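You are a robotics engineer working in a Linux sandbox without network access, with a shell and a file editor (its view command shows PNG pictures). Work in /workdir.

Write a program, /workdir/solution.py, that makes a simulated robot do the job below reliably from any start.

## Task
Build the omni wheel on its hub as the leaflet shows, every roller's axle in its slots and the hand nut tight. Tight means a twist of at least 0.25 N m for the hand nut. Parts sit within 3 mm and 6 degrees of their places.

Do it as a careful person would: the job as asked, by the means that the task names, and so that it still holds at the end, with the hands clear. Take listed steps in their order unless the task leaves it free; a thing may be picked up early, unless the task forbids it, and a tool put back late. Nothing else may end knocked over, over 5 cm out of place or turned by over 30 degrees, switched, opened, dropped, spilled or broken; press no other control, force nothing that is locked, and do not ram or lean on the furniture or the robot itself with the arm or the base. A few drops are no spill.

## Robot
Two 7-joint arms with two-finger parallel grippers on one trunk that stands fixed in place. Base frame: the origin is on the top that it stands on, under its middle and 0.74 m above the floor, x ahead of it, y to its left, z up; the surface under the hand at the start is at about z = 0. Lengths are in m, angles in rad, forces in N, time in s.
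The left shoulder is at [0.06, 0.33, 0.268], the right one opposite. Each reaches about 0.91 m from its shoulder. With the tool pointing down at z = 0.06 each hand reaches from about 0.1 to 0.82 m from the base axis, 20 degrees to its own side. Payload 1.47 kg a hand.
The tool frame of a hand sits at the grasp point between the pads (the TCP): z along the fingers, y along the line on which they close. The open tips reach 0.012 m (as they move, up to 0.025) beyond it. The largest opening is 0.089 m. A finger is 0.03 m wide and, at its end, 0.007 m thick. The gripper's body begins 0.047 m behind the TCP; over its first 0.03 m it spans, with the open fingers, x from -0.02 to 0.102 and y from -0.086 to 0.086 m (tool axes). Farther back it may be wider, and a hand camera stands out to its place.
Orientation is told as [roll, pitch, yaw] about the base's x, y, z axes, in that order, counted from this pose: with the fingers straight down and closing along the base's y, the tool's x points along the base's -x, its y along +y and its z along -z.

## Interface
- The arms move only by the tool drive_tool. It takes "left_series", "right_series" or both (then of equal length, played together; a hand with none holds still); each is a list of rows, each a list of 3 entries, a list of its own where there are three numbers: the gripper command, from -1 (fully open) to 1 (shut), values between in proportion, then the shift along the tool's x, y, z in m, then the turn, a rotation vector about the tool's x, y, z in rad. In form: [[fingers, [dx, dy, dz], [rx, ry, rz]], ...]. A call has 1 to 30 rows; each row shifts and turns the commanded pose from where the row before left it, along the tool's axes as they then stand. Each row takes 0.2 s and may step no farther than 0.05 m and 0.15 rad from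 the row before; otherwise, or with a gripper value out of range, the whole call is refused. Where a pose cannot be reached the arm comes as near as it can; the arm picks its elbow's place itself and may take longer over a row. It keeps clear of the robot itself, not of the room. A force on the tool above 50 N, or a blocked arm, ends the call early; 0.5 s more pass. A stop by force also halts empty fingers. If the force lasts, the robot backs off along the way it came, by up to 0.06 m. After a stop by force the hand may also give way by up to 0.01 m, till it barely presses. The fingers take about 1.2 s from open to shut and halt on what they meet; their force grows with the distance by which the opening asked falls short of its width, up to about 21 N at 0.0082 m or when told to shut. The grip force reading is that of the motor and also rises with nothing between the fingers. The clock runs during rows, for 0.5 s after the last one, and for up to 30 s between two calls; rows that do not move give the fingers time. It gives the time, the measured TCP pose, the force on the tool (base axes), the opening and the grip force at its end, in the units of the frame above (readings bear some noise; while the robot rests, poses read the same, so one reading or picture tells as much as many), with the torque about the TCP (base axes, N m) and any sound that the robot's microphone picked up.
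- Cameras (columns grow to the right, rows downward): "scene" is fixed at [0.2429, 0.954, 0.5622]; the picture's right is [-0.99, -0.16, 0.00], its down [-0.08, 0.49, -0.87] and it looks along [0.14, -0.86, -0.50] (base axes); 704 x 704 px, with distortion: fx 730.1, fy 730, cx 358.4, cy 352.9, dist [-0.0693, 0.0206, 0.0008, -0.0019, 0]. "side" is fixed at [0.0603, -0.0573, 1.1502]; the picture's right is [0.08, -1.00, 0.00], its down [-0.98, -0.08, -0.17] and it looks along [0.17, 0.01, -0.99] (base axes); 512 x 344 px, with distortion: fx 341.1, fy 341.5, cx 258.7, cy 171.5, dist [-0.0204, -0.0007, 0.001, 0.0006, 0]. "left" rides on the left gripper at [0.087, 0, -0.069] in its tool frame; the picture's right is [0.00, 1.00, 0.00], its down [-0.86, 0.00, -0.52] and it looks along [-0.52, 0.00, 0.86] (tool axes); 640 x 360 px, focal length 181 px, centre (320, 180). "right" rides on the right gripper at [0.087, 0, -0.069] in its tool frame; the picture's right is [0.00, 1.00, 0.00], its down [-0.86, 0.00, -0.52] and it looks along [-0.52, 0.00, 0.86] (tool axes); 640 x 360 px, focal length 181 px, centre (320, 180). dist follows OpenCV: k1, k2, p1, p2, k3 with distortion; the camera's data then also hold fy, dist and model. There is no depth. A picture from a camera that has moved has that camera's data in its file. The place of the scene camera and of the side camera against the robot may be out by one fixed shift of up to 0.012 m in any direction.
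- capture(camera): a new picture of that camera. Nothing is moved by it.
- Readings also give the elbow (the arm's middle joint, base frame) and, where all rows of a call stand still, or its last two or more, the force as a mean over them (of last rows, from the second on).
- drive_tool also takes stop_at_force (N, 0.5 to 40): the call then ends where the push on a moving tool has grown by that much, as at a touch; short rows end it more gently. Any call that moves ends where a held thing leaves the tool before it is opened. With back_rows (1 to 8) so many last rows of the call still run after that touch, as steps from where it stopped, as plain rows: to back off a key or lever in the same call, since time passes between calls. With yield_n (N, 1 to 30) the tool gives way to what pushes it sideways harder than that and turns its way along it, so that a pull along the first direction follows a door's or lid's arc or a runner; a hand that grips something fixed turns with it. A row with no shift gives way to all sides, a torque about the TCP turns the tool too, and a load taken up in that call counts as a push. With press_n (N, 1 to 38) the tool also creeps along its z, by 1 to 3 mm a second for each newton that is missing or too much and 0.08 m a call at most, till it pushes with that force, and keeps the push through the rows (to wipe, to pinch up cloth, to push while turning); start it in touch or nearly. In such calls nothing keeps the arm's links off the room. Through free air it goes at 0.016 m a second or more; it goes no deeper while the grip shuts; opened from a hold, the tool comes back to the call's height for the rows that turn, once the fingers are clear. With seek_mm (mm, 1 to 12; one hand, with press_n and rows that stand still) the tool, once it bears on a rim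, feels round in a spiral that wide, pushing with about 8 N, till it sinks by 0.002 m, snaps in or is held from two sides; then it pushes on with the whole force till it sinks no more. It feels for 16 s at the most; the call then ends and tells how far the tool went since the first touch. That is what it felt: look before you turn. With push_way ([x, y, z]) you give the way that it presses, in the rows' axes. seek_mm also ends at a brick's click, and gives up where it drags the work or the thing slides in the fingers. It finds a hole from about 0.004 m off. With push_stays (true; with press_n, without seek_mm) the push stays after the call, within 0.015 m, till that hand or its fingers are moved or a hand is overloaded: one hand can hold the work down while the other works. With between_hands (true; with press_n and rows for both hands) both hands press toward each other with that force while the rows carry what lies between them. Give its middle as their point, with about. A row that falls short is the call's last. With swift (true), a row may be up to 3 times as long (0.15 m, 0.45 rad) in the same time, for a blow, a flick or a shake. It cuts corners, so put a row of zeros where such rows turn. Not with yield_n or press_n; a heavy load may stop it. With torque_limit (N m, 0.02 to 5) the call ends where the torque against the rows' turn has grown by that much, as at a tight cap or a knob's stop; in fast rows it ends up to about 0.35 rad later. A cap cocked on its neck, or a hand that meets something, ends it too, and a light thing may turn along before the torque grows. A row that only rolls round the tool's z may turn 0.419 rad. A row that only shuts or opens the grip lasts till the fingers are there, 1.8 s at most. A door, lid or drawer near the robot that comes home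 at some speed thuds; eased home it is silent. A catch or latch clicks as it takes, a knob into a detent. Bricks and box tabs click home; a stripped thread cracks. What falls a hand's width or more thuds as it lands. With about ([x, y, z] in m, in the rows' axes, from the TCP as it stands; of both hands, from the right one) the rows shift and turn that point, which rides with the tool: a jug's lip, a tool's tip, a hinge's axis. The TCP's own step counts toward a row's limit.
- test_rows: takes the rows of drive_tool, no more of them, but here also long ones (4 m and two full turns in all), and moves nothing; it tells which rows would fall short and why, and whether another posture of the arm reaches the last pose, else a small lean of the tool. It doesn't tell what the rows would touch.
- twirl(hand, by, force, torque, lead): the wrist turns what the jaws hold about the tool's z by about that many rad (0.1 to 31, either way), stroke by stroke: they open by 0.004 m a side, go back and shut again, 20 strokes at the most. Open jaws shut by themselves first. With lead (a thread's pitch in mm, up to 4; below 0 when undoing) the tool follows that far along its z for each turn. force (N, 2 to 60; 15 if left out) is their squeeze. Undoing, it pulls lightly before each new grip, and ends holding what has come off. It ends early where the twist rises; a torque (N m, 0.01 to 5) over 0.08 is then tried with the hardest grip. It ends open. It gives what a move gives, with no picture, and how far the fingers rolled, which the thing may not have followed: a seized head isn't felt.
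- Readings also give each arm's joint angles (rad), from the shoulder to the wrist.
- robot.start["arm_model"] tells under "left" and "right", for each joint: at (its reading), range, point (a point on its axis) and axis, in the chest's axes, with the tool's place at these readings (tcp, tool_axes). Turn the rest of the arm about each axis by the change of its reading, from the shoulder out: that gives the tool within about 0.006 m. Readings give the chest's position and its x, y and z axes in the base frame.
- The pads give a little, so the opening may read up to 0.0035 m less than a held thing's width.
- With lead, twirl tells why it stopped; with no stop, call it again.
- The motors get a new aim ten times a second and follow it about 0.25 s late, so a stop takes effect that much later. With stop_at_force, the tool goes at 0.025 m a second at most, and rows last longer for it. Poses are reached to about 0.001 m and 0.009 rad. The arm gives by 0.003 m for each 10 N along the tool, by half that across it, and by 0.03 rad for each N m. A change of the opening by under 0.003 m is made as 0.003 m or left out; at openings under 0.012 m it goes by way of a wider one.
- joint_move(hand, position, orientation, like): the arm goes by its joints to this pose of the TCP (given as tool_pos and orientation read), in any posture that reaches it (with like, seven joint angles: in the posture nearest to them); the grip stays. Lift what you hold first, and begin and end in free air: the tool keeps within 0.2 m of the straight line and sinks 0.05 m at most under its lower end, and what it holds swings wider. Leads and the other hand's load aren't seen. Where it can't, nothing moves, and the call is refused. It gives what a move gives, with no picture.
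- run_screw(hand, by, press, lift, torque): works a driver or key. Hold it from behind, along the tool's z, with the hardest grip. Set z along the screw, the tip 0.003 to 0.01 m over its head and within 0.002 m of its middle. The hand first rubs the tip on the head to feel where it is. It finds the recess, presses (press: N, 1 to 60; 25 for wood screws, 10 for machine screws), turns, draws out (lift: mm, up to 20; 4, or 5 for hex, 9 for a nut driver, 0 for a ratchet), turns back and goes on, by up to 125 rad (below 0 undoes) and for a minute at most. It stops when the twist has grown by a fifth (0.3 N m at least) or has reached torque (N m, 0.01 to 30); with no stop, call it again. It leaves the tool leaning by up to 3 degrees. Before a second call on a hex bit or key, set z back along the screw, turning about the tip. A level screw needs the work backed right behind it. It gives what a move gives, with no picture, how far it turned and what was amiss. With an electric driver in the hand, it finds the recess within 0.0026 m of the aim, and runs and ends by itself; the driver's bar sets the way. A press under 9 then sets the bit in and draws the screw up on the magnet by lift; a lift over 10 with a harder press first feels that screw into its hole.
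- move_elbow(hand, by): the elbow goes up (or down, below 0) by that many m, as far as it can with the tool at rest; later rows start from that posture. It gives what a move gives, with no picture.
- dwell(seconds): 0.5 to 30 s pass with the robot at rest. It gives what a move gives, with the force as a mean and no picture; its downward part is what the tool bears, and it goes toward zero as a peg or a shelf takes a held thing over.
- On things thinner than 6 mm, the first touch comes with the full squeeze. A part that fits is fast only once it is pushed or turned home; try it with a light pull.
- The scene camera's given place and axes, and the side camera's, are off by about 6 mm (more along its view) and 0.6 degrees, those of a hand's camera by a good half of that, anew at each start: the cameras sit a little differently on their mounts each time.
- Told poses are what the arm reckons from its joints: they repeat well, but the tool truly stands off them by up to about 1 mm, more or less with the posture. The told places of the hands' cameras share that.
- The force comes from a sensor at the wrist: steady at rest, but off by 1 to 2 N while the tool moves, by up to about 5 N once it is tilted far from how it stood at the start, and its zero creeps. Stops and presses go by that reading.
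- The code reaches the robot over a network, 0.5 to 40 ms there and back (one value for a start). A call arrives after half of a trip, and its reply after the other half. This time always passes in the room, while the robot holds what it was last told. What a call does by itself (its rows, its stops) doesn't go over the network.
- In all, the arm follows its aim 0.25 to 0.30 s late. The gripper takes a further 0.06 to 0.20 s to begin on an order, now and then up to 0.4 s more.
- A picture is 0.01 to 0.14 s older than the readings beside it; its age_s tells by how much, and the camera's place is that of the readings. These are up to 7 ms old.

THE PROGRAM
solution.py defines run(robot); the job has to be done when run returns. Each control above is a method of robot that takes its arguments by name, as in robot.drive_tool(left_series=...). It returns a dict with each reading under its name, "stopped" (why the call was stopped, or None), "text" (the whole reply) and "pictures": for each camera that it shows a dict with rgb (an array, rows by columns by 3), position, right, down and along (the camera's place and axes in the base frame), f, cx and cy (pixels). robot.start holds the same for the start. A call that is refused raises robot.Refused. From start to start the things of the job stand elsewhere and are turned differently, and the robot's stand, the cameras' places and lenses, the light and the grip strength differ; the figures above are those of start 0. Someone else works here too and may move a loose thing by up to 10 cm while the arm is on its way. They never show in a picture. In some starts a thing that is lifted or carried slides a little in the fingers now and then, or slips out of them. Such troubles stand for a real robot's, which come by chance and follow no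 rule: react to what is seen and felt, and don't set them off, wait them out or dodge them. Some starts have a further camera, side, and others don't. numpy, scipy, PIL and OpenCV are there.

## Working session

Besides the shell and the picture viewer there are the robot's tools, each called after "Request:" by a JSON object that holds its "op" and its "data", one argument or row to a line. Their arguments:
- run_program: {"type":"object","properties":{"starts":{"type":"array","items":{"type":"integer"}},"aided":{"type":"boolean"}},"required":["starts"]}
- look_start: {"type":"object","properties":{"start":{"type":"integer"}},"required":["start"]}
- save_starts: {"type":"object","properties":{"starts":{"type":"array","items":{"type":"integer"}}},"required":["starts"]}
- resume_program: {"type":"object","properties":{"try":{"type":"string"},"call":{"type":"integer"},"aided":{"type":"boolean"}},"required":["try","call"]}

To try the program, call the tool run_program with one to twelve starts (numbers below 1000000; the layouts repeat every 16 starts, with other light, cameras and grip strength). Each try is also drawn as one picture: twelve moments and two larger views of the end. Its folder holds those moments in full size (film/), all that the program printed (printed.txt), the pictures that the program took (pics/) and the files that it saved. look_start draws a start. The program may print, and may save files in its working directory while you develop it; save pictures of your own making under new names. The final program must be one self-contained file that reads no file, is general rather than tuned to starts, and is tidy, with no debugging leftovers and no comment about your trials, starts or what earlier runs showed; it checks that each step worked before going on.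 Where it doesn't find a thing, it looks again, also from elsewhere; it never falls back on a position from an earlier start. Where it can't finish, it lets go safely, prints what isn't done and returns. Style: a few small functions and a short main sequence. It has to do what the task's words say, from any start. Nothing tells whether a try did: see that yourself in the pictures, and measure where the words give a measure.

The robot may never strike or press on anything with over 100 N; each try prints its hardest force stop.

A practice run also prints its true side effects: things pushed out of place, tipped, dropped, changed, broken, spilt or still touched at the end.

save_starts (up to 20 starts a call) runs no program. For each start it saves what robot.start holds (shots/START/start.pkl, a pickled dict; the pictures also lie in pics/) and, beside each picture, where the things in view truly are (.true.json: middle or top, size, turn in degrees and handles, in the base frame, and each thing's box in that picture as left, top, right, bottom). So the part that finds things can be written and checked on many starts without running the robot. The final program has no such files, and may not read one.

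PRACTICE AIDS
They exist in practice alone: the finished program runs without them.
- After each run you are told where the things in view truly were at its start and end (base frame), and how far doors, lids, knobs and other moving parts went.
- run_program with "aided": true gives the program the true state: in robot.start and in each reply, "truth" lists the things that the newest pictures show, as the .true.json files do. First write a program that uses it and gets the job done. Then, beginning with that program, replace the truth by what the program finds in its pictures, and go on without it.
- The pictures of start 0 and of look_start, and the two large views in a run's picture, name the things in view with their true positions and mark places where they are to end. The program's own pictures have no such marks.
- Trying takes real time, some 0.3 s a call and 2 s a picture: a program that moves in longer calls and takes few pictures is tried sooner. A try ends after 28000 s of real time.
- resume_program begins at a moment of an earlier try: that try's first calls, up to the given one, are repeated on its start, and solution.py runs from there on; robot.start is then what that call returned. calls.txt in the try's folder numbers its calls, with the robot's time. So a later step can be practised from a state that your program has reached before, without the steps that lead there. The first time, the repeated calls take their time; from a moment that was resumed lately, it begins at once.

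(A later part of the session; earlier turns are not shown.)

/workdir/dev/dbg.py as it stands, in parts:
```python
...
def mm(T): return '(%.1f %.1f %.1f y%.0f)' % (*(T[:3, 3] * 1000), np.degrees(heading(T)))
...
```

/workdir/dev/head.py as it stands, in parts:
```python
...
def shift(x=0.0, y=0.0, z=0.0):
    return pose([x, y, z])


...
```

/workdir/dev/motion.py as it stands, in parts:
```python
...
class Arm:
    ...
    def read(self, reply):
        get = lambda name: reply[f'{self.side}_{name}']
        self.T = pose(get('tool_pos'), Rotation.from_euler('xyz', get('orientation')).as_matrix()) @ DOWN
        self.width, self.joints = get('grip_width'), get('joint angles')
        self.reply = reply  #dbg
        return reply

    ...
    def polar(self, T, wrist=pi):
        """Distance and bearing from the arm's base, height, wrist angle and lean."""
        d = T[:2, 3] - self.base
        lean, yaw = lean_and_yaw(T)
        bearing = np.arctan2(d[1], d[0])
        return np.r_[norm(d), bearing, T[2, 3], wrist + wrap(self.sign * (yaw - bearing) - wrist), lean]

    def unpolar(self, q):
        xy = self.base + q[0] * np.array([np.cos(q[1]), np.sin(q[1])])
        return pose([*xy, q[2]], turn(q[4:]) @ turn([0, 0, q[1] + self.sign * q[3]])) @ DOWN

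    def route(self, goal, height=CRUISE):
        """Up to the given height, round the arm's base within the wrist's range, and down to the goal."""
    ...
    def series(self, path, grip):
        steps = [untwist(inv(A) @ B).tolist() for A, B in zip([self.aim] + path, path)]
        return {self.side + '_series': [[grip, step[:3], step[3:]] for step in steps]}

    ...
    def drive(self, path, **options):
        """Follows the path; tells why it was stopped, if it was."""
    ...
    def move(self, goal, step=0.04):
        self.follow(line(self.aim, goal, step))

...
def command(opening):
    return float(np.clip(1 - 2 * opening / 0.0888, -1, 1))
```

```bash
cd /workdir; cat dev/plan.py dev/job.py dev/dbg.py dev/build.sh
```

```text
# ---------------------------------------------------------------- choosing grips

@dataclass(eq=False)
class Grip:
    cost: float
    hand: np.ndarray       # the tool's pose in the part's frame
    width: float
    opening: float
    square: bool           # whether it is exact enough to fit the part


def tip_frames(kind):
    """Places for the finger tips on a part, each with its cost and whether it is a square grip."""
    for pitch, along in product((0, 0.15, -0.15, 0.3, -0.3, 0.45, -0.45), (0, 0.007, -0.007)):
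        cost, leaning = 3 * abs(pitch) + 60 * abs(along), DOWN @ spin(y=pitch)
        if kind is ROLLER:
            for yaw in np.arange(-2, 4) * pi / 6:
                square = yaw == 0 and abs(pitch) < 0.2
                yield cost + abs(yaw), spin(z=yaw) @ leaning @ shift(along, 0, 0.0055 if square else 0.007), square
        else:
            floor, yaw = {DOUBLE: (0.014, pi / 4), TOP: (0.0055, 0), NUT: (0.004, pi / 3)}.get(kind, (0.0015, 0))
            lowest = floor + 0.015 * abs(np.sin(pitch)) - along * np.sin(pitch)
            yield cost, flat(0, 0, lowest, yaw) @ leaning @ shift(along), kind is not NUT or pitch == along == 0


def grips(kind):
    for cost, tips, square in tip_frames(kind):
        x, y, z = carry(inv(tips), kind.solid).T
        between = y[(abs(x) < 0.0175) & (z < -0.001)]
        if len(between) and 0.025 < np.ptp(between) < 0.065:
            width = np.ptp(between)
            hand = tips @ shift(0, (max(between) + min(between)) / 2, -tip_reach(width))
            yield Grip(cost, hand, width, width + 0.014, square)
            yield Grip(cost + 0.7, hand, width, width + 0.007, square)


def stances(kind):
    """Turns of a part's frame that leave it the same."""
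    if kind is ROLLER:
        return [spin(z=yaw) @ spin(x=roll) for yaw in (0, pi) for roll in (0, 0.15, -0.15, 0.3, -0.3, 0.45, -0.45)]
    return [spin(z=yaw) for yaw in np.arange(0, 6.2, kind.period or pi / 6)]


def clearance(tool, opening, points):
    """The least gap between the hand, on its way along its own axis, and the points or the table."""
    b = hand_boxes(opening)
    x, y, z = carry(inv(tool), points).T[:, :, None]
    gaps = np.max([b[:, 0] - x, x - b[:, 1], b[:, 2] - abs(y), abs(y) - b[:, 3], z - b[:, 5]], axis=0)
    height = tool[2, 3] + np.min(b[:, :2] * tool[2, 0], axis=1) - b[:, 3] * abs(tool[2, 1]) + b[:, 5] * tool[2, 2]
    return min(gaps.min(initial=1.0), height.min() + 0.001)


def strain(arm, tool):
    """A guess at how awkward a pose is for the arm."""
    offset = tool[:2, 3] - arm.base
    wrist = arm.sign * (np.arctan2(-tool[1, 0], -tool[0, 0]) - np.arctan2(offset[1], offset[0])) % (2 * pi)
    reach = norm(offset - 0.3 * tool[:2, 2])
    return (25 * max(0, 0.25 - reach, reach - 0.68) + 40 * max(0, 0.18 - norm(tool[:2, 3] - arm.base * (1, -1)))
            + 30 * max(0, abs(wrist - pi) - 2.65) + 10 * max(0, 0.2 - norm(offset)) * abs(wrist - pi)
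            + 1.5 * norm(tool[:2, 2]))


def near(things, T, radius):
    points = np.vstack([thing.points() for thing in things])
    return points[norm(points[:, :2] - T[:2, 3], axis=1) < radius]


# ---------------------------------------------------------------- the job

STACK = {LOWER: 0.0362, DOUBLE: 0.0452, TOP: 0.0712, WASHER: 0.0862, NUT: 0.0952}
POCKETS = {LOWER: (0.0, 0.0065), DOUBLE: (pi / 4, 0.0235)}


class Bench:
    """The two arms and what is known of the things on the table."""

    def __init__(self, robot):
        self.robot = robot
        self.arms = [Arm(robot, 'left'), Arm(robot, 'right')]
        self.active = None
        self.fixed, self.loose, self.built = [], [], []
        self.needed = {LOWER: 1, DOUBLE: 1, TOP: 1, ROLLER: 8, NUT: 1, WASHER: 1}

    def things(self, but=None):
        return [thing for thing in self.fixed + self.loose + self.built if thing is not but]

    def use(self, arm):
        """Sends the other arm home."""
        for other in self.arms:
            if other is not arm and apart(other.aim, other.home) > 0.001:
                other.follow(other.route(other.home, 0.2))
        self.active = arm

    def travel(self, goal):
        arm = self.active
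        sheet = np.vstack([thing.points() for thing in self.fixed if thing.kind is LEAFLET] or [np.zeros((0, 3))])
        for height in (CRUISE, 0.2, 0.25, 0.3):
            path = arm.route(goal, height)
            if min(clearance(T, 0.1, sheet) for T in path if T[2, 3] > height - 0.001) > 0.02:
                break
        arm.follow(path)

    def overview(self, arm, places):
        self.use(arm)
        arm.jaws(0.0888)
        views = []
        for x, y, yaw in places:
            self.travel(flat(x, y * arm.sign, 0.24, yaw * arm.sign) @ DOWN)
            views.append(arm.look())
        return views

    def calibrate(self):
        """Finds the hub, and from pictures round it where each camera truly sits and where each arm meets the hub."""
        views, hubs = [], []
        for place in ((0.3, 0.1, pi), (0.3, -0.1, 2.4), (0.4, 0.3, pi)):
            views += self.overview(self.arms[0], [place])
            hubs = [T for score, T in candidates(HUB, views) if score > 0.6]
            if hubs:
                break
        else:
            raise Unfinished('the hub was not found')
        for arm in self.arms:
            self.use(arm)
            views = []
            for wrist, height in ((4.0, 0.15), (5.4, 0.19), (2.4, 0.19), (0.9, 0.15)):
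                q = arm.polar(shift(z=height) @ hubs[0] @ DOWN)
                self.travel(arm.unpolar(np.r_[max(q[0], 0.23), q[1:3], wrist, q[4:]]) @ shift(-0.02))
                views.append(arm.look())
            arm.hub, share = fit(HUB, hubs[0], views, (0.01, 0.01, 0, 0, 0, 0.1), (8, 6, 4, 3, 2, 1.5, 1.5),
                                 (0.004,) * 3 + (0.006,) * 3)
            note('calib', arm.side, mm(arm.hub), untwist(arm.mount) * 1000, share)  #dbg
            if share < 0.6:
                raise Unfinished('the hub was not seen well enough')
            hubs = [arm.hub]
        self.fixed = [Thing(HUB, hubs[0])]

    def survey(self, turned=0.0):
        """Looks over the whole table and lists what lies on it."""
        places = [(0.2, 0.1, 2.6), (0.45, 0.1, pi), (0.45, 0.45, pi), (0.22, 0.52, 3.6)]
        arms = sorted(self.arms, key=lambda arm: arm is not self.active)
        views = [view for arm in arms for view in self.overview(arm, np.add(places, (0, 0, turned)))]
        for kind in (LEAFLET, RACK, BALL):
            if all(thing.kind is not kind for thing in self.fixed):
                self.fixed += find(kind, views, self.fixed)
        self.loose = []
        for kind, count in self.needed.items():
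            if count:
                self.loose += find(kind, views, self.masks(kind), count)

    def masks(self, kind):
        """The things that could be mistaken for this kind."""
        alike = (HUB, LEAFLET, DOUBLE, RACK) if kind is WASHER else (HUB, LEAFLET)
        return [thing for thing in self.fixed + self.loose if thing.kind in alike] + self.built

    def spider(self):
        return [thing for thing in self.built if thing.kind in POCKETS][-1]

    def seats(self, kind, arm):
        """Poses, with their costs, in which a part of this kind goes on next."""
        if kind is not ROLLER:
            return [(0.0, arm.hub @ shift(z=STACK[kind]) @ stance) for stance in stances(kind)]
        spider = self.spider()
        phase, height = POCKETS[spider.kind]
        windows = [spider.T @ spin(z=phase + k * pi / 2) @ shift(0.0471, 0, height) for k in range(4)]
        return [(cost, window @ spin(y=lean) @ spin(z=way)) for window in windows
                if all(norm((window - thing.T)[:3, 3]) > 0.01 for thing in self.built)
                for cost, lean in ((0.0, 0.45), (0.4, 0.35), (1.5, 0.25)) for way in (pi / 2, -pi / 2)]

    def spots(self, thing):
        """Poses, with their costs, in which a part can be laid aside for either arm."""
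        points = np.vstack([other.points()[::3, :2] for other in self.things(thing)])
        size = norm(thing.kind.solid[:, :2], axis=1).max()
        places = []
        for xy in np.mgrid[0.16:0.52:0.02, -0.3:0.3:0.02].reshape(2, -1).T:
            room = norm(points - xy, axis=1).min() - size
            if room > 0.015:
                reach = max(abs(norm(xy - arm.base) - 0.42) for arm in self.arms)
                places.append((30 * max(0, 0.04 - room) + 10 * max(0.1, reach) + norm(xy - thing.T[:2, 3]), *xy))
        return [(cost, flat(x, y, 0.0145 * (thing.kind is ROLLER), yaw))
                for cost, x, y in sorted(places)[:6] for yaw in np.arange(6) * pi / 3]

    def target(self, thing, grip, targets):
        """The easiest of the targets at which the active hand has room with this grip, and which it reaches."""
        arm = self.active
        rated = [(cost + strain(arm, T @ grip.hand), T) for cost, T in targets]
        for cost, T in sorted(rated, key=lambda pair: pair[0]):
            tool = shift(z=0.005) @ T @ grip.hand
            if (cost < 7 and clearance(tool, grip.width + 0.007, near(self.things(thing), T, 0.16)) > 0.001
                    and arm.reaches(tool, grip.width)):
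                return T

    def choose(self, things, aside=False):
        """The easiest way to take one of these things to its seat or, failing that, to a free spot."""
        kind, options = things[0].kind, []
        ways, turns = list(grips(kind)), stances(kind)
        for arm, grip in product(self.arms, ways):
            seats = self.seats(kind, arm) if grip.square and not aside else []
            onward = min((cost + strain(arm, T @ grip.hand) for cost, T in seats), default=99)
            for thing, stance in product(things, turns):
                cost = grip.cost + strain(arm, thing.T @ stance @ grip.hand) + (arm is not self.active)
                options += [(cost + onward, arm, thing, stance, grip, seats), (cost + 5, arm, thing, stance, grip, None)]
        around = {thing: near(self.things(thing), thing.T, 0.16) for thing in things}
        for cost, arm, thing, stance, grip, seats in sorted(options, key=lambda option: option[0]):
            tool = thing.T @ stance @ grip.hand
            if cost < 16 and clearance(tool, grip.opening, around[thing]) > 0.002:
                self.use(arm)
                if arm.reaches(tool, grip.opening):
                    target = self.target(thing, grip, seats or self.spots(thing))
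                    if target is not None:
                        thing.T = thing.T @ stance
                        note('plan', kind.name, arm.side, round(cost, 1), mm(thing.T), untwist(inv(DOWN) @ grip.hand).round(3), grip.width, grip.opening, 'seat' if seats else 'spot', mm(target), arm.polar(tool).round(2), arm.polar(target @ grip.hand).round(2))  #dbg
                        return thing, grip, target, bool(seats)
        raise Mishap(f'no way to take the {kind.name}')

    def spot_again(self, thing, views):
        """Brings a loose thing's pose up to date from close views."""
        others = [other for other in self.loose if other is not thing and other.kind is thing.kind]
        found = find(thing.kind, views, self.masks(thing.kind) + others, centre=thing.T[:2, 3], half=(0.1, 0.1))
        if not found or apart(found[0].T, thing.T) > 0.012:
            raise Mishap(f'the {thing.kind.name} is not where it was')
        T = nearest_turn(thing.kind, found[0].T, thing.T)
        note('again', mm(T), untwist(inv(thing.T) @ T) * 1000)  #dbg
        if norm(untwist(inv(thing.T) @ T)[3:]) > 0.35:
            raise Mishap(f'the {thing.kind.name} has been turned')
        thing.T = T

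    def fetch(self, thing, grip):
        arm, views = self.active, []
        arm.jaws(grip.opening)
        overhead = raised(thing.T @ grip.hand, CRUISE) @ shift(-0.06)
        if strain(arm, overhead) > 2 or clearance(overhead, 0.1, near(self.fixed, overhead, 0.2)) < 0.02:
            overhead = overhead @ shift(0.06)
        self.travel(overhead)
        views.append(arm.look())
        self.spot_again(thing, views)
        self.travel(thing.T @ grip.hand @ shift(z=-0.04))
        views.append(arm.look())
        self.spot_again(thing, views)
        tool = thing.T @ grip.hand
        arm.settle(tool @ shift(z=-0.03), 0.0005)
        if arm.feel(tool, 5) > 0.002:
            raise Mishap(f'the fingers met something at the {thing.kind.name}')
        thing.held = inv(arm.T) @ thing.T
        arm.jaws(0.0)
        note('grasp', grip.width, arm.width, mm(arm.T), (arm.T - tool)[:3, 3] * 1000)  #dbg
        if abs(arm.width - grip.width) > (0.005 if grip.square else grip.width - 0.022):
            raise Mishap(f'the {thing.kind.name} was missed')
        arm.move(shift(z=0.03) @ arm.aim, 0.015)
        self.in_hand(thing, arm.look())

    def in_hand(self, thing, view):
        arm = self.active
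        T, share = fit(thing.kind, arm.T @ thing.held, [view], (0.001, 0.001, 0.001, 0.03 * (thing.kind is not ROLLER), 0.05, 0.05))
        note('in hand', untwist(inv(arm.T @ thing.held) @ T) * 1000, round(share, 2), arm.width)  #dbg
        show(view, [(thing.kind, T)], 'held')  #dbg
        return inv(arm.T) @ T

    def let_go(self, grip):
        arm = self.active
        arm.jaws(max(grip.width, arm.width) + 0.007)
        arm.move(arm.aim @ shift(z=-0.03), 0.015)

    def lay_aside(self, thing, grip, spot):
        tool = spot @ inv(thing.held)
        self.travel(shift(z=0.025) @ tool)
        self.active.feel(shift(z=-0.003) @ tool, 4)
        self.let_go(grip)
        thing.T = spot

    def put_on(self, thing, grip, seat):
        arm, kind = self.active, thing.kind
        rise = 0.02 if kind is ROLLER else 0.108 - seat[2, 3]
        self.travel(shift(z=rise) @ seat @ inv(thing.held))
        view = arm.look()
        held = self.in_hand(thing, view)
        if kind is ROLLER:
            spider = self.spider()
            for other in self.built[self.built.index(spider) + 1:]:
                view.hide(other.points())
            view.hide(carry(arm.T @ held, kind.solid))
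            T, share = fit(spider.kind, spider.T, [view], (0.001, 0.001, 0.0007, 0.005, 0.005, 0.03))
            note('spider', untwist(inv(spider.T) @ T) * 1000, share)  #dbg
            show(view, [(spider.kind, T)], 'spider')  #dbg
            seat, spider.T = T @ inv(spider.T) @ seat, T
        else:
            thing.held = held
        tool = seat @ inv(thing.held)
        arm.settle(shift(z=rise) @ tool)
        left = arm.feel(shift(z=-0.003) @ tool, 5 if kind is ROLLER else 8) - 0.003
        note('seated', left * 1000, (arm.T - tool)[:3, 3] * 1000, arm.reply[arm.side + '_force'])  #dbg
        if kind is NUT:
            self.tighten()
        self.let_go(grip)
        views = [arm.look()]
        self.travel(raised(arm.aim, 0.15) @ shift(-0.06))
        views.append(arm.look())
        T, share = fit(kind, seat, views, (0.002, 0.002, 0.003, 0.05 * (kind is not ROLLER), 0.05, 0.05))
        note('check', kind.name, untwist(inv(seat) @ T) * 1000, (T - seat)[:3, 3] * 1000, share)  #dbg
        for view in views: show(view, [(kind, T)], 'check')  #dbg
        self.loose.remove(thing)
        self.built.append(Thing(kind, T))
        self.needed[kind] -= 1

    def tighten(self):
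        arm = self.active
        for _ in range(4):
            reply = arm.read(self.robot.twirl(hand=arm.side, by=20, force=15, torque=0.4, lead=1.5))
            note(reply['text'])  #dbg
            arm.aim = arm.T

    def install(self, kind):
        for _ in range(8):
            things = [thing for thing in self.loose if thing.kind is kind]
            thing, grip, target, final = self.choose(things)
            self.fetch(thing, grip)
            if final:
                return self.put_on(thing, grip, target)
            self.lay_aside(thing, grip, target)


def run(robot):
    bench = Bench(robot)
    try:
        bench.use(None)
        bench.calibrate()
        bench.survey()
        for kind in [LOWER] + 4 * [ROLLER] + [DOUBLE] + 4 * [ROLLER] + [TOP, WASHER, NUT]:
            bench.install(kind)
        bench.use(None)
    except (Unfinished, Mishap) as reason:
        print('Not finished:', reason)

import os, time, pickle
np.set_printoptions(suppress=True, precision=2, linewidth=220)
_shown = [0]
def note(*a): print(*[(round(float(x), 4) if isinstance(x, (float, np.floating)) else x) for x in a], flush=True)
def mm(T): return '(%.1f %.1f %.1f y%.0f)' % (*(T[:3, 3] * 1000), np.degrees(heading(T)))
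def show(view, things, tag, k=3, half=110):
    im = (255 * (view.raw[..., ::-1] / 255.) ** .7).astype(np.uint8); im[view.free < .5] = (im[view.free < .5] * .8 + [0, 30, 0]).astype(np.uint8)
    UV = [view.project(outline(kd, T, view)[0]) for kd, T in things]
    if things[0][0] in (ROLLER, WASHER, NUT): k, half = 5, 66
    m = np.clip(np.median(np.vstack(UV), 0).astype(int), 0, [640, 360])
    im = cv2.copyMakeBorder(im, 400, 400, 400, 400, 0)[m[1] + 400 - half:m[1] + 400 + half, m[0] + 400 - half:m[0] + 400 + half]
    im = cv2.resize(im, None, fx=k, fy=k, interpolation=cv2.INTER_CUBIC)
    for uv, c in zip(UV, [(0, 0, 255), (0, 255, 255), (255, 0, 255), (255, 255, 0)] * 5):
        for q in (uv - m + half + .5) * k - .5:
            if abs(q).max() < 5000: cv2.circle(im, tuple((q * 16).astype(int)), 18, c, -1, cv2.LINE_AA, 4)
    _shown[0] += 1; name = f'{_shown[0]:03d}_{tag}'
    cv2.putText(im, name, (5, 20), 0, .7, (255, 255, 255), 2); os.makedirs('ov', exist_ok=True); cv2.imwrite(f'ov/{name}.jpg', im)
    pickle.dump(dict(rgb=view.raw, told=view.told, f=view.f, centre=view.centre, tool=view.tool, width=view.width, mount=view.arm.mount, things=[(kd.name, T) for kd, T in things]), open(f'ov/{name}.pkl', 'wb'))
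#!/bin/bash
# usage: build.sh [final]
cd /workdir/dev
if [ "$1" = final ]; then cat head.py shapes.py vision.py motion.py plan.py job.py | grep -v '#dbg' > ../solution.py
else cat head.py shapes.py vision.py motion.py plan.py job.py dbg.py $1 > ../solution.py; fi
python -m py_compile ../solution.py && wc -l ../solution.py
```

```bash
cd /workdir; cat dev/off.py dev/sheet.py; cat runs/011_start10/printed.txt | cut -c1-330 | head -90; ls runs/011_start10 runs/011_start10/ov
```

```text
import pickle, glob, time
for f in ('head','shapes','vision'): exec(open(f'/workdir/dev/{f}.py').read())
exec(open('/workdir/dev/an.py').read())
np.set_printoptions(suppress=True, precision=2, linewidth=200)
class Stub: pass
def load(s):
    S, tr = pickle.load(open(glob.glob(f'/workdir/runs/0*_start{s}/shots.pkl')[0], 'rb'))
    arms = {k: Stub() for k in ('left', 'right')}; V = []
    for k, a in arms.items(): a.mount = np.eye(4); a.side = k; a.width=.0888
    for tag, side, T, pic, j in S:
        arms[side].T = T; v = View(pic, arms[side]); v.tag = tag; v.raw = pic['rgb']; V.append(v)
    u = {}
    for t in tr: u[t['name'], round(t['centre'][0], 2) if 'roller' in t['name'] else 0, round(t['centre'][1], 2) if 'roller' in t['name'] else 0] = t
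    return arms, V, list(u.values())
def draw(view, things, k=3, centre=None, half=80):
    im=gam(view.raw[...,::-1]).copy(); im[view.free<.5]=(im[view.free<.5]*.7+[0,50,0]).astype(np.uint8)
    UV=[view.project(outline(kd,T,view)[0]) for kd,T in things]
    m=(np.vstack(UV).mean(0) if centre is None else np.array(centre)).astype(int); m=np.clip(m,0,[640,360])
    im=cv2.copyMakeBorder(im,400,400,400,400,0)[m[1]+400-half:m[1]+400+half,m[0]+400-half:m[0]+400+half]
    im=cv2.resize(im,None,fx=k,fy=k,interpolation=cv2.INTER_CUBIC)
    for uv,c in zip(UV,[(0,0,255),(0,255,255),(255,0,255),(255,255,0)]*5):
        for q in (uv-m+half+.5)*k-.5:
            if abs(q).max()<5000: cv2.circle(im,tuple((q*16).astype(int)),16,c,-1,cv2.LINE_AA,4)
    return im
def calib(arms,V,verbose=False):
    c=candidates(HUB,[v for v in V if v.tag=='survey']); T=c[0][1]
    for a in arms.values():
        a.hub,sc=fit(HUB,T,[v for v in V if v.arm is a and v.tag=='hub'],(.01,.01,0,0,0,.1),(8,6,4,3,2,1.5,1.5),(.004,)*3+(.006,)*3)
        if verbose: print(' ',a.side,[round(x[0],2) for x in c[:3]],a.hub[:2,3]*1000,round(wrap(heading(a.hub),pi/2)*1000,1),untwist(a.mount)*1000,round(sc,2))
NAMES={'lower spider':LOWER,'double spider':DOUBLE,'top spider':TOP,'wheel roller':ROLLER,'thick washer':WASHER,'hand nut':NUT,'tennis ball':BALL}
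KINDS={k.name:k for k in (HUB,LOWER,DOUBLE,TOP,ROLLER,WASHER,NUT)}
def ov(run,n):
    d=pickle.load(open(glob.glob(f'/workdir/runs/{run}/ov/{n:03d}_*.pkl')[0],'rb'))
    a=Stub(); a.mount=d['mount']; a.T=d['tool']; a.width=d['width']; t=d['told']
    v=View(dict(rgb=d['rgb'],position=t[:3,3],right=t[:3,0],down=t[:3,1],along=t[:3,2],f=d['f'],cx=d['centre'][0]+.5,cy=d['centre'][1]+.5),a)
    return v,[(KINDS[k],T) for k,T in d['things']]
def note(*a): pass
def mm(T): return '(%.1f %.1f %.1f y%.0f)' % (*(T[:3, 3] * 1000), np.degrees(heading(T)))
def draw2(view, kind, T, k=5, half=108, span=2, gray=False):
    im=gam(view.raw[...,::-1]).copy()
    if gray: im=np.repeat(np.clip((view.rgb@kind.tint)*150+100,0,255).astype(np.uint8)[...,None],3,2)
    P,n,off,cl=measure(kind,T,view,span); uv=view.project(P)
    m=np.clip(((uv.min(0)+uv.max(0))/2).astype(int),0,[640,360])
    im=cv2.copyMakeBorder(im,400,400,400,400,0)[m[1]+400-half:m[1]+400+half,m[0]+400-half:m[0]+400+half]
    im=cv2.resize(im,None,fx=k,fy=k,interpolation=cv2.INTER_CUBIC)
    f=lambda q:tuple((((q-m+half+.5)*k-.5)*16).astype(int))
    for q,nn,o,c in zip(uv,n,off,cl):
        col=(0,0,255) if c>.5 else (255,0,255) if c>0 else (0,0,0)
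        cv2.circle(im,f(q),24,col,-1,cv2.LINE_AA,4)
        if c>0: cv2.line(im,f(q),f(q+nn*o*4),(0,255,255),1,cv2.LINE_AA,4)
    return im
import sys, glob, cv2, numpy as np
exec(open('/workdir/dev/an.py').read())
d=sys.argv[1]; pat=sys.argv[2] if len(sys.argv)>2 else '*'; lo=int(sys.argv[3]) if len(sys.argv)>3 else 0; hi=int(sys.argv[4]) if len(sys.argv)>4 else 999
fs=[f for f in sorted(glob.glob(f'/workdir/runs/{d}/ov/*_{pat}.jpg')) if lo<=int(f.split('/')[-1][:3])<=hi][:20]
n=3 if len(fs)<=6 else 4 if len(fs)<=12 else 5
im=tile([cv2.imread(f) for f in fs],n); s=min(1,1800/im.shape[1]); cv2.imwrite('/workdir/v/a.png',cv2.resize(im,None,fx=s,fy=s,interpolation=cv2.INTER_AREA))
calib left (294.6 50.5 -0.0 y-0) [-3.61  1.64 -4.5  -8.59  8.    5.67] 0.8864
calib right (294.8 50.3 -0.0 y0) [-0.6  -0.5  -8.69  1.41 -0.98 -0.63] 0.8802
find leaflet [(0.76, '(600.0 50.0 0.0 y1)'), (0.75, '(600.0 76.0 0.0 y-0)')]
find rack [(0.73, '(363.0 -185.6 0.3 y-0)'), (0.21, '(401.7 -148.4 1.6 y90)')]
find ball [(0.78, '(224.0 402.0 0.0 y0)')]
find lower spider [(0.65, '(189.6 171.2 0.2 y81)'), (0.1, '(224.3 177.5 0.0 y38)')]
find double spider [(0.63, '(441.0 122.8 0.6 y77)'), (0.1, '(434.5 155.5 0.4 y34)')]
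find top spider [(0.75, '(411.1 411.1 -0.1 y71)'), (0.06, '(377.6 408.5 0.8 y22)')]
find roller [(0.87, '(229.4 -56.1 14.9 y9)'), (0.86, '(143.5 -192.9 15.7 y118)'), (0.83, '(167.9 11.6 15.6 y32)'), (0.82, '(442.2 0.3 16.0 y-1)'), (0.81, '(217.0 -127.4 16.0 y169)'), (0.72, '(312.4 -352.2 15.1 y120)'), (0.69, '(543.0 -179.8 16.5 y63)'), (0.69, '(406.4 -398.3 14.7 y8)'), (0.1, '(-7.9 29.4 7.7 y89)')]
find hand nut [(0.6, '(518.6 -15.9 0.3 y-23)')]
find washer [(0.71, '(312.6 131.3 1.0 y6)'), (0.1, '(66.8 -381.1 -7.1 y-3)')]
test left (193.2 170.7 25.2 y171) [ 0.21 -0.87  0.03  0.73  0.02  0.17 -0.  ] every row is in reach
test left (291.4 50.5 66.3 y-0) [ 0.36 -0.88  0.07  4.02 -0.   -0.15  0.  ] every row is in reach
plan lower spider left 1.0 (189.6 171.2 0.2 y-9) [-0.    0.   -0.03  0.    0.15  0.  ] 0.058 0.072 seat (294.6 50.5 36.2 y180) [ 0.21 -0.87  0.03  0.73  0.02  0.17 -0.  ] [ 0.36 -0.88  0.06  4.02 -0.   -0.15  0.  ]
find lower spider [(0.8, '(192.3 171.5 -4.4 y79)'), (0.08, '(185.2 204.8 -0.7 y38)')]
again (192.3 171.5 -4.4 y-11) [  2.69   0.64  -4.5    7.84 -18.96 -37.66]
find lower spider [(0.72, '(192.7 171.0 -3.2 y80)'), (0.06, '(160.2 163.3 -2.9 y34)')]
again (192.7 171.0 -3.2 y-10) [ 0.47 -0.43  1.23 -1.48 -9.11 15.13]
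settle 0 [ 0.2  -0.37 -0.25]
grasp 0.058 0.058 (196.6 169.7 23.7 y170) [ 1.07 -0.63  1.76]
in hand [ -0.12  -0.26   0.41 -11.74 -18.86  -4.63] 0.87 0.058
in hand [  0.62  -1.6    0.76  -6.87   0.39 -11.29] 0.61 0.058
settle 1 [-0.12 -0.04  0.03]
stopped stopped in row 11 (left hand): the force on the tool changed by as much as was asked; the commanded pose now lies on the row's line, as far along as the tool got (291.5 49.2 106.3 y0) [-1.5, 0.9, 1.1] 0.058
seated 45.3257 [-0.22 -0.24 45.33] [-1.5, 0.9, 1.1]
check lower spider [  0.35  -0.39  -0.9    9.86 -51.03  -7.08] [-0.34  0.4  -0.9 ] 0.7314
test left (229.2 -56.2 34.2 y-171) [ 0.42 -1.16  0.03  1.31  0.   -0.01  0.  ] every row is in reach
test left (240.1 51.7 67.0 y90) [ 0.33 -1.    0.07  5.7  -0.01 -0.4   0.  ] every row is in reach
plan roller left 0.6 (229.4 -56.1 14.9 y9) [ 0.    0.   -0.02  0.    0.    0.  ] 0.029 0.043 seat (247.6 51.4 44.2 y-90) [ 0.42 -1.16  0.03  1.31  0.   -0.01  0.  ] [ 0.33 -1.    0.06  5.7  -0.01 -0.4   0.  ]
find roller [(0.93, '(230.3 -56.0 18.5 y9)'), (0.14, '(227.1 -118.7 17.3 y91)')]
again (230.3 -56.0 18.5 y9) [ 0.94 -0.    3.61  0.04 28.46 -2.91]
find roller [(0.9, '(230.3 -56.2 15.5 y9)'), (0.12, '(213.0 -118.6 9.9 y68)')]
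again (230.3 -56.2 15.5 y9) [  0.    -0.24  -3.03  -0.02 -13.06  -3.7 ]
settle 4 [-0.16 -0.12  0.22]
grasp 0.029 0.0288 (230.5 -56.5 34.8 y-171) [ 0.1  -0.28  0.02]
in hand [ -0.38  -0.8    0.51   0.01 -18.35   5.06] 0.93 0.0288
in hand [  0.62  -1.1    0.05  -0.    29.51 -23.98] 0.57 0.0288
spider [  0.83   0.89   0.08   1.     9.39 -40.93] 0.4564
settle 7 [ 0.01 -0.28 -0.26]
seated -1.5609 [ 0.11 -0.18 -1.56] [1.3, -1.3, 1.8]
check roller [ 1.01 -0.15 -1.49  1.29 84.13 49.64] [ 0.41 -1.05 -1.41] 0.584
test left (441.9 0.3 35.3 y179) [ 0.5  -0.71  0.04  0.69  0.   -0.01  0.  ] left hand would fall short: row 2 (row 2: the arm would meet the robot's body; short by 0.01 m and 0.192 rad; another posture of the arm reaches the last pose)
test left (441.9 0.3 35.3 y-1) [ 0.5  -0.71  0.04  3.83  0.   -0.01  0.  ] left hand would fall short: row 1, 3 (row 1: the arm would meet the robot's body; short by 0.01 m and 0.0 rad; another posture of the arm reaches the last pose)
test left (167.3 11.2 34.9 y-148) [ 0.34 -1.25  0.03  1.8   0.02 -0.03  0.  ] left hand would fall short: row 1, 2, 3, 4, 5, 6, 7, 8 (row 1: the arm would meet the robot's body; short by 0.01 m and 0.227 rad; another posture of the arm reaches the last pose)
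test left (167.3 11.2 34.9 y32) [ 0.34 -1.25  0.03  4.94  0.02 -0.03  0.  ] left hand would fall short: row 1, 2, 3, 4, 5, 6, 7, 8 (row 1: the arm would meet the robot's body; short by 0.01 m and 0.0 rad; another posture of the arm reaches the last pose)
test left (216.0 -127.2 35.3 y-11) [ 0.48 -1.24  0.04  4.19 -0.01 -0.05  0.  ] left hand would fall short: row 4 (row 4: the arm would meet the robot's body; short by 0.025 m and 0.349 rad; another posture of the arm reaches the last pose)
test left (216.0 -127.2 35.3 y169) [ 0.48 -1.24  0.04  1.05 -0.01 -0.05  0.  ] left hand would fall short: row 1, 5 (row 1: the arm would meet the robot's body; short by 0.01 m and 0.0 rad; another posture of the arm reaches the last pose)
test left (442.0 3.1 35.1 y179) [ 0.5  -0.71  0.04  0.68 -0.15 -0.01  0.  ] left hand would fall short: row 2 (row 2: the arm would meet the robot's body; short by 0.003 m and 0.052 rad; another posture of the arm reaches the last pose)
test left (442.0 3.1 35.1 y-1) [ 0.5  -0.71  0.04  3.82 -0.15 -0.01  0.  ] left hand would fall short: row 3 (row 3: the arm would meet the robot's body; short by 0.046 m and 0.297 rad; another posture of the arm reaches the last pose)
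test left (441.9 -2.6 35.1 y179) [ 0.51 -0.72  0.04  0.69  0.15 -0.02  0.  ] every row is in reach
test left (291.7 -5.1 65.0 y177) [ 0.41 -0.97  0.07  0.91  0.44  0.02 -0.  ] left hand would fall short: row 1 (row 1: the arm would meet the robot's body; short by 0.01 m and 0.0 rad; another posture of the arm reaches the last pose)
test left (291.7 -5.1 65.0 y-3) [ 0.41 -0.97  0.07  4.05  0.44  0.02 -0.  ] every row is in reach
plan roller left 0.9 (442.2 0.3 16.0 y-1) [ 0.    0.   -0.02  0.    0.    0.  ] 0.029 0.043 seat (291.4 3.1 42.5 y177) [ 0.51 -0.72  0.04  0.69  0.15 -0.02  0.  ] [ 0.41 -0.97  0.06  4.05  0.44  0.02 -0.  ]
find roller []
Not finished: the roller is not where it was
runs/011_start10:
calls.txt
film
film.png
ov
pics
printed.txt
solution.py

runs/011_start10/ov:
001_held.jpg
001_held.pkl
002_held.jpg
002_held.pkl
003_check.jpg
003_check.pkl
004_check.jpg
004_check.pkl
005_held.jpg
005_held.pkl
006_held.jpg
006_held.pkl
007_spider.jpg
007_spider.pkl
008_check.jpg
008_check.pkl
009_check.jpg
009_check.pkl
```

View /workdir/runs/011_start10/film.png

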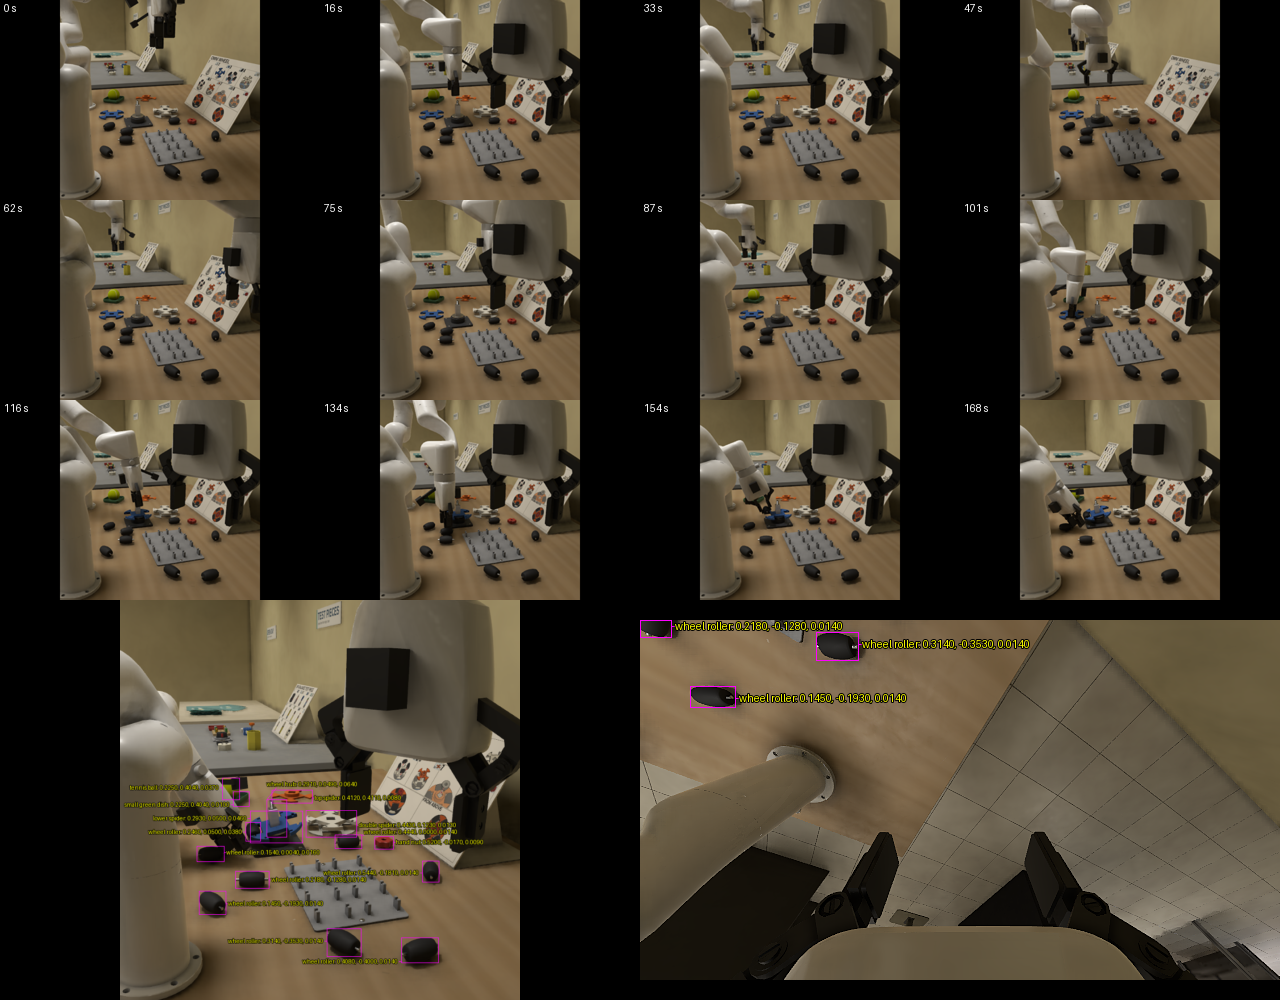

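```bash
cd /workdir; tail -40 runs/011_start10/calls.txt | cut -c1-260; ls runs/011_start10/film runs/011_start10/pics | head -80
```

```text
72 130.9 s drive_tool
73 131.8 s drive_tool
74 132.8 s drive_tool
75 133.7 s drive_tool
76 136.5 s drive_tool
77 137.8 s drive_tool
78 139.0 s drive_tool
79 139.0 s capture
80 145.6 s drive_tool
81 148.6 s drive_tool
82 148.6 s capture
83 149.6 s drive_tool
84 150.9 s drive_tool
85 152.2 s drive_tool
86 153.1 s drive_tool
87 154.1 s drive_tool
88 155.3 s drive_tool
89 156.3 s drive_tool
90 157.2 s drive_tool
91 159.4 s drive_tool
92 160.6 s drive_tool
93 161.3 s drive_tool
94 161.3 s capture
95 162.1 s drive_tool
96 162.1 s capture
97 163.1 s test_rows
98 163.1 s test_rows
99 163.2 s test_rows
100 163.2 s test_rows
101 163.2 s test_rows
102 163.3 s test_rows
103 163.3 s test_rows
104 163.3 s test_rows
105 163.4 s test_rows
106 163.4 s test_rows
107 163.4 s test_rows
108 164.6 s drive_tool
109 165.4 s drive_tool
110 167.5 s drive_tool
111 167.6 s capture
runs/011_start10/film:
00_0s.png
01_16s.png
02_33s.png
03_47s.png
04_62s.png
05_75s.png
06_87s.png
07_101s.png
08_116s.png
09_134s.png
10_154s.png
11_168s.png

runs/011_start10/pics:
000_left.json
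000_left.png
000_right.json
000_right.png
000_scene.json
000_scene.png
000_side.json
000_side.png
006_left.json
006_left.png
009_left.json
009_left.png
011_left.json
011_left.png
014_left.json
014_left.png
016_left.json
016_left.png
021_right.json
021_right.png
023_right.json
023_right.png
026_right.json
026_right.png
028_right.json
028_right.png
032_right.json
032_right.png
034_right.json
034_right.png
037_right.json
037_right.png
039_right.json
039_right.png
044_left.json
044_left.png
047_left.json
047_left.png
049_left.json
049_left.png
052_left.json
052_left.png
059_left.json
059_left.png
061_left.json
061_left.png
067_left.json
067_left.png
070_left.json
070_left.png
077_left.json
077_left.png
079_left.json
079_left.png
085_left.json
085_left.png
087_left.json
087_left.png
097_left.json
097_left.png
101_left.json
101_left.png
114_left.json
114_left.png
116_left.json
```

```bash
cd /workdir; cat > dev/x1.py <<'EOF'

def run(robot):
    a = Arm(robot, 'left')
    print(robot.start['text'])
    print(a.joints, mm(a.T), a.polar(a.T))
    a.grip = command(a.width)
    for k in range(5):
        r = a.read(robot.drive_tool(**a.series([a.aim @ shift(z=-0.02)], a.grip))); a.aim = a.aim @ shift(z=-0.02)
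        print(k, r['stopped'], r['text'][:100], '...', r['text'][-400:], '\n', mm(a.T), mm(a.aim), r['left_elbow'], a.joints)
    print(list(r.keys()))
    print(robot.start.get('arm_model'))
EOF
dev/build.sh x1.py
```

```text
867 ../solution.py
```

Request:
{"op": "resume_program", "data": {
  "try": "011_start10",
  "call": 92
}}

```text
start 10: the program ran to its end; ended at 164 s after 5 calls; force stops 0; side effects: none; picture: runs/012_start10/film.png
truly, at the start (base frame, m): lower spider middle [0.192, 0.171, 0.005], turned -100.0 degrees; double spider middle [0.443, 0.123, 0.013], turned -103.0 degrees; top spider middle [0.412, 0.411, 0.008], turned 161.0 degrees; wheel roller middle [0.231, -0.056, 0.014], turned 99.0 degrees; wheel roller middle [0.17, 0.012, 0.014], turned -58.0 degrees; wheel roller middle [0.408, -0.4, 0.014], turned -82.0 degrees; wheel roller middle [0.314, -0.353, 0.014], turned -150.0 degrees; wheel roller middle [0.218, -0.128, 0.014], turned 77.0 degrees; wheel roller middle [0.444, 0.0, 0.014], turned -92.0 degrees; wheel roller middle [0.544, -0.181, 0.014], turned 153.0 degrees; wheel roller middle [0.145, -0.193, 0.014], turned 29.0 degrees; thick washer middle [0.314, 0.131, 0.005], turned -84.0 degrees; hand nut middle [0.52, -0.017, 0.009], turned 36.0 degrees; wheel hub middle [0.295, 0.05, 0.062], turned -90.0 degrees; wheel leaflet middle [0.696, 0.049, 0.133], turned -89.0 degrees
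truly, at the end (base frame, m): lower spider middle [0.295, 0.05, 0.041], turned 89.0 degrees; double spider middle [0.443, 0.123, 0.013], turned -103.0 degrees; top spider middle [0.412, 0.411, 0.008], turned 161.0 degrees; wheel roller middle [0.249, 0.051, 0.042], turned -1.0 degrees; wheel roller middle [0.17, 0.012, 0.014], turned -58.0 degrees; wheel roller middle [0.408, -0.4, 0.014], turned -82.0 degrees; wheel roller middle [0.314, -0.353, 0.014], turned -150.0 degrees; wheel roller middle [0.218, -0.128, 0.014], turned 77.0 degrees; wheel roller middle [0.444, 0.0, 0.014], turned -92.0 degrees; wheel roller middle [0.544, -0.181, 0.014], turned 153.0 degrees; wheel roller middle [0.145, -0.193, 0.014], turned 29.0 degrees; thick washer middle [0.314, 0.131, 0.005], turned -84.0 degrees; hand nut middle [0.52, -0.017, 0.009], turned 36.0 degrees; wheel hub middle [0.295, 0.05, 0.062], turned -91.0 degrees; tennis ball middle [0.225, 0.404, 0.037], turned 58.0 degrees; small green dish middle [0.225, 0.404, 0.01], turned -122.0 degrees
width: 0.0888
right_grasp_force: 0.0
right_joint angles: [-0.29, -0.564, -0.452, 2.356, -0.248, 1.311, -1.154]
right_elbow: [-0.058, -0.3189, 0.541]
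left joints allow a turn about the tool's z of: [1.745, -1.047]
chest position: [-0.0001, 0.0001, 0.268]
chest axes: [[1.0, 0.0, 0.0], [0.0, 1.0, 0.0], [0.0, 0.0, 1.0]] 
 (238.3 53.0 60.3 y89) (200.0 56.5 151.2 y89) [-0.2281, 0.2579, 0.2431] [-0.066, -1.651, 1.607, 2.773, 1.536, 1.243, 1.874]
['stopped', 'text', 'time', 'left_tool_pos', 'left_orientation', 'left_force', 'left_ft_torque', 'left_grip_width', 'left_grasp_force', 'left_joint angles', 'left_elbow', 'left hand out of reach, approached as far as the arm can', 'right_tool_pos', 'right_orientation', 'right_force', 'right_ft_torque', 'right_grip_width', 'right_grasp_force', 'right_joint angles', 'right_elbow', "left joints allow a turn about the tool's z of", 'chest position', 'chest axes', 'pictures']
{'left': {'at': [0.81716, -0.23405, -0.13579, 1.99177, -0.03194, 1.3816, -2.45044], 'range': [[-3.05433, 3.05433], [-2.02458, 2.05949], [-3.05433, 3.05433], [-0.05236, 3.15905], [-3.05433, 3.05433], [-1.65806, 3.10669], [-3.05433, 3.05433]], 'point': [[0.06, 0.33, 0.0], [0.06, 0.33, 0.0], [0.0135, 0.3796, 0.285], [0.0533, 0.3475, 0.2971], [0.3253, 0.1257, 0.3089], [0.3253, 0.1257, 0.3089], [0.3839, 0.0772, 0.2119]], 'axis': [[0.0, 0.0, -1.0], [0.7292, 0.6843, 0.0], [0.1587, -0.1691, -0.9727], [0.6325, 0.7739, -0.0314], [-0.7568, 0.6261, 0.1877], [0.6374, 0.7705, 0.0], [-0.0003, 0.0003, 1.0]], 'slides': [False, False, False, False, False, False, False], 'tcp': [0.3839, 0.0772, 0.0621], 'tool_axes': [[-1.0, -0.0001, -0.0003], [-0.0001, 1.0, -0.0003], [0.0003, -0.0003, -1.0]]}, 'right': {'at': [1.09711, -0.70319, -0.42691, 2.1307, -0.2721, 1.66696, -2.40367], 'range': [[-3.05433, 3.05433], [-2.02458, 2.05949], [-3.05433, 3.05433], [-0.05236, 3.15905], [-3.05433, 3.05433], [-1.65806, 3.10669], [-3.05433, 3.05433]], 'point':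 [[0.06, -0.33, 0.0], [0.06, -0.33, 0.0], [-0.0264, -0.4986, 0.2235], [0.0095, -0.4761, 0.2544], [0.2709, -0.2671, 0.3608], [0.2709, -0.2671, 0.3608], [0.327, -0.2161, 0.2637]], 'axis': [[0.0, 0.0, 1.0], [-0.8899, 0.4562, 0.0], [-0.295, -0.5754, 0.7628], [-0.6659, 0.6963, 0.2677], [0.7373, 0.6691, 0.0937], [-0.672, 0.7405, 0.0002], [-0.0019, -0.0015, -1.0]], 'slides': [False, False, False, False, False, False, False], 'tcp': [0.3267, -0.2164, 0.1139], 'tool_axes': [[-1.0, 0.0009, 0.0019], [0.0009, 1.0, -0.0015], [-0.0019, -0.0015, -1.0]]}}
```

```bash
cd /workdir; cat > dev/x1.py <<'EOF'

def run(robot):
    a = Arm(robot, 'left')
    a.grip = 1.0
    J = lambda tag, r: print(tag, np.round(a.joints, 2), mm(a.T), np.round(r['left_elbow'], 2), a.polar(a.T).round(2), r['time'], [k for k in r if 'reach' in k])
    J('start', robot.start)
    goal = a.unpolar(np.array([0.33, -1.0, 0.08, 5.7, -0.01, -0.4, 0]))
    path = a.route(goal)
    for i in range(0, len(path), 4):
        a.drive(path[i:i + 4]); J(i, a.reply)
    for k in range(4):
        a.move(shift(0.002, 0.002, 0.003) @ goal); a.move(goal); J('s', a.reply)
    a.move(a.aim @ shift(z=-0.05)); J('up', a.reply)
    r = a.read(robot.move_elbow(hand='left', by=0.3)); J('elbow', r); print(r['text'][:200])
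    a.move(a.aim @ shift(z=-0.05)); J('up', a.reply)
EOF
dev/build.sh x1.py
```

```text
871 ../solution.py
```

Request:
{"op": "resume_program", "data": {
  "try": "011_start10",
  "call": 79
}}

```text
start 10: the program ran to its end; ended at 164 s after 22 calls; force stops 0; side effects: wh roller0 is still touched; picture: runs/013_start10/film.png
truly, at the start (base frame, m): lower spider middle [0.192, 0.171, 0.005], turned -100.0 degrees; double spider middle [0.443, 0.123, 0.013], turned -103.0 degrees; top spider middle [0.412, 0.411, 0.008], turned 161.0 degrees; wheel roller middle [0.231, -0.056, 0.014], turned 99.0 degrees; wheel roller middle [0.17, 0.012, 0.014], turned -58.0 degrees; wheel roller middle [0.408, -0.4, 0.014], turned -82.0 degrees; wheel roller middle [0.314, -0.353, 0.014], turned -150.0 degrees; wheel roller middle [0.218, -0.128, 0.014], turned 77.0 degrees; wheel roller middle [0.444, 0.0, 0.014], turned -92.0 degrees; wheel roller middle [0.544, -0.181, 0.014], turned 153.0 degrees; wheel roller middle [0.145, -0.193, 0.014], turned 29.0 degrees; thick washer middle [0.314, 0.131, 0.005], turned -84.0 degrees; hand nut middle [0.52, -0.017, 0.009], turned 36.0 degrees; wheel hub middle [0.295, 0.05, 0.062], turned -90.0 degrees; wheel leaflet middle [0.696, 0.049, 0.133], turned -89.0 degrees
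truly, at the end (base frame, m): lower spider middle [0.295, 0.05, 0.041], turned 89.0 degrees; double spider middle [0.443, 0.123, 0.013], turned -103.0 degrees; top spider middle [0.412, 0.411, 0.008], turned 161.0 degrees; wheel roller middle [0.207, 0.053, 0.154], turned -1.0 degrees; wheel roller middle [0.17, 0.012, 0.014], turned -58.0 degrees; wheel roller middle [0.408, -0.4, 0.014], turned -82.0 degrees; wheel roller middle [0.314, -0.353, 0.014], turned -150.0 degrees; wheel roller middle [0.218, -0.128, 0.014], turned 77.0 degrees; wheel roller middle [0.444, 0.0, 0.014], turned -92.0 degrees; wheel roller middle [0.544, -0.181, 0.014], turned 153.0 degrees; wheel roller middle [0.145, -0.193, 0.014], turned 29.0 degrees; thick washer middle [0.314, 0.131, 0.005], turned -84.0 degrees; hand nut middle [0.52, -0.017, 0.009], turned 36.0 degrees; wheel hub middle [0.295, 0.05, 0.062], turned -91.0 degrees; tennis ball middle [0.225, 0.404, 0.037], turned 58.0 degrees; small green dish middle [0.225, 0.404, 0.01], turned -122.0 degrees
(225.2 -28.2 160.0 y-106) [-0.03  0.29  0.55] [ 0.39 -1.14  0.16  2.43 -0.01 -0.1   0.  ] 143.1 []
12 [ 0.06 -0.53  1.09  2.51  0.46  0.87 -0.53] (222.5 -15.6 159.8 y-77) [-0.07  0.29  0.53] [ 0.38 -1.13  0.16  2.93 -0.01 -0.14  0.  ] 144.5 []
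16 [ 0.03 -0.69  1.13  2.55  0.59  0.91 -0.12] (220.5 -3.4 159.7 y-49) [-0.11  0.29  0.51] [ 0.37 -1.12  0.16  3.42 -0.01 -0.18  0.  ] 145.8 []
20 [ 0.02 -0.84  1.15  2.59  0.7   0.96  0.3 ] (217.6 9.1 159.7 y-20) [-0.15  0.29  0.48] [ 0.36 -1.11  0.16  3.92 -0.01 -0.23  0.  ] 147.2 []
24 [ 0.02 -1.02  1.18  2.63  0.82  1.03  0.74] (214.0 20.7 159.6 y10) [-0.18  0.29  0.44] [ 0.35 -1.11  0.16  4.42 -0.01 -0.28  0.  ] 148.6 []
28 [ 0.03 -1.19  1.18  2.67  0.91  1.1   1.19] (210.2 32.9 159.6 y40) [-0.21  0.29  0.4 ] [ 0.33 -1.1   0.16  4.92 -0.01 -0.32  0.  ] 149.9 []
32 [ 0.05 -1.34  1.2   2.71  0.98  1.18  1.66] (207.1 44.3 159.6 y68) [-0.22  0.3   0.35] [ 0.32 -1.1   0.16  5.41 -0.01 -0.36  0.  ] 151.3 []
36 [ 0.04 -1.43  1.31  2.76  1.12  1.17  1.98] (216.1 52.8 133.4 y89) [-0.23  0.29  0.32] [ 0.32 -1.06  0.13  5.75 -0.01 -0.4   0.  ] 152.7 []
40 [-0.06 -1.38  1.53  2.77  1.34  1.03  1.91] (238.1 52.7 79.0 y89) [-0.22  0.26  0.32] [ 0.33 -1.    0.08  5.7  -0.02 -0.4   0.  ] 153.6 []
s [-0.06 -1.38  1.53  2.77  1.34  1.03  1.91] (238.4 52.4 79.8 y89) [-0.22  0.26  0.32] [ 0.33 -1.    0.08  5.69 -0.02 -0.4   0.  ] 155.1 []
s [-0.07 -1.38  1.53  2.77  1.34  1.02  1.9 ] (238.6 52.2 79.1 y89) [-0.22  0.26  0.32] [ 0.33 -1.    0.08  5.69 -0.02 -0.4   0.  ] 156.6 []
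s [-0.06 -1.38  1.53  2.77  1.34  1.02  1.91] (238.2 52.2 79.3 y89) [-0.22  0.26  0.33] [ 0.33 -1.    0.08  5.7  -0.02 -0.4   0.  ] 158.2 []
s [-0.06 -1.38  1.53  2.77  1.34  1.02  1.91] (238.1 52.0 79.3 y89) [-0.22  0.26  0.33] [ 0.33 -1.    0.08  5.7  -0.02 -0.4   0.  ] 159.7 []
up [ 0.03 -1.42  1.34  2.77  1.15  1.14  1.98] (218.9 52.9 125.8 y89) [-0.23  0.29  0.32] [ 0.32 -1.05  0.13  5.75 -0.02 -0.4   0.  ] 160.6 []
elbow [ 0.85 -0.49  0.41  2.86 -0.32  0.6   3.04] (218.9 52.8 125.8 y89) [-0.02  0.39  0.55] [ 0.32 -1.05  0.13  5.75 -0.02 -0.4   0.  ] 162.8 ['left hand out of reach, approached as far as the arm can']
time: 162.8
left_tool_pos: [0.2189, 0.0528, 0.1258]
left_orientation: [0.4, -0.01, -1.588]
left_force: [0.1, -0.1, -0.7]
left_ft_torque: [0.01, 0.0, 0.02]
left_grip_width: 0.0288
left_grasp_force: 27.
up [ 0.86 -0.67  0.48  2.82 -0.12  0.8   2.9 ] (198.8 54.2 171.9 y89) [-0.05  0.42  0.53] [ 0.31 -1.1   0.17  5.8  -0.02 -0.4   0.  ] 163.7 []
```

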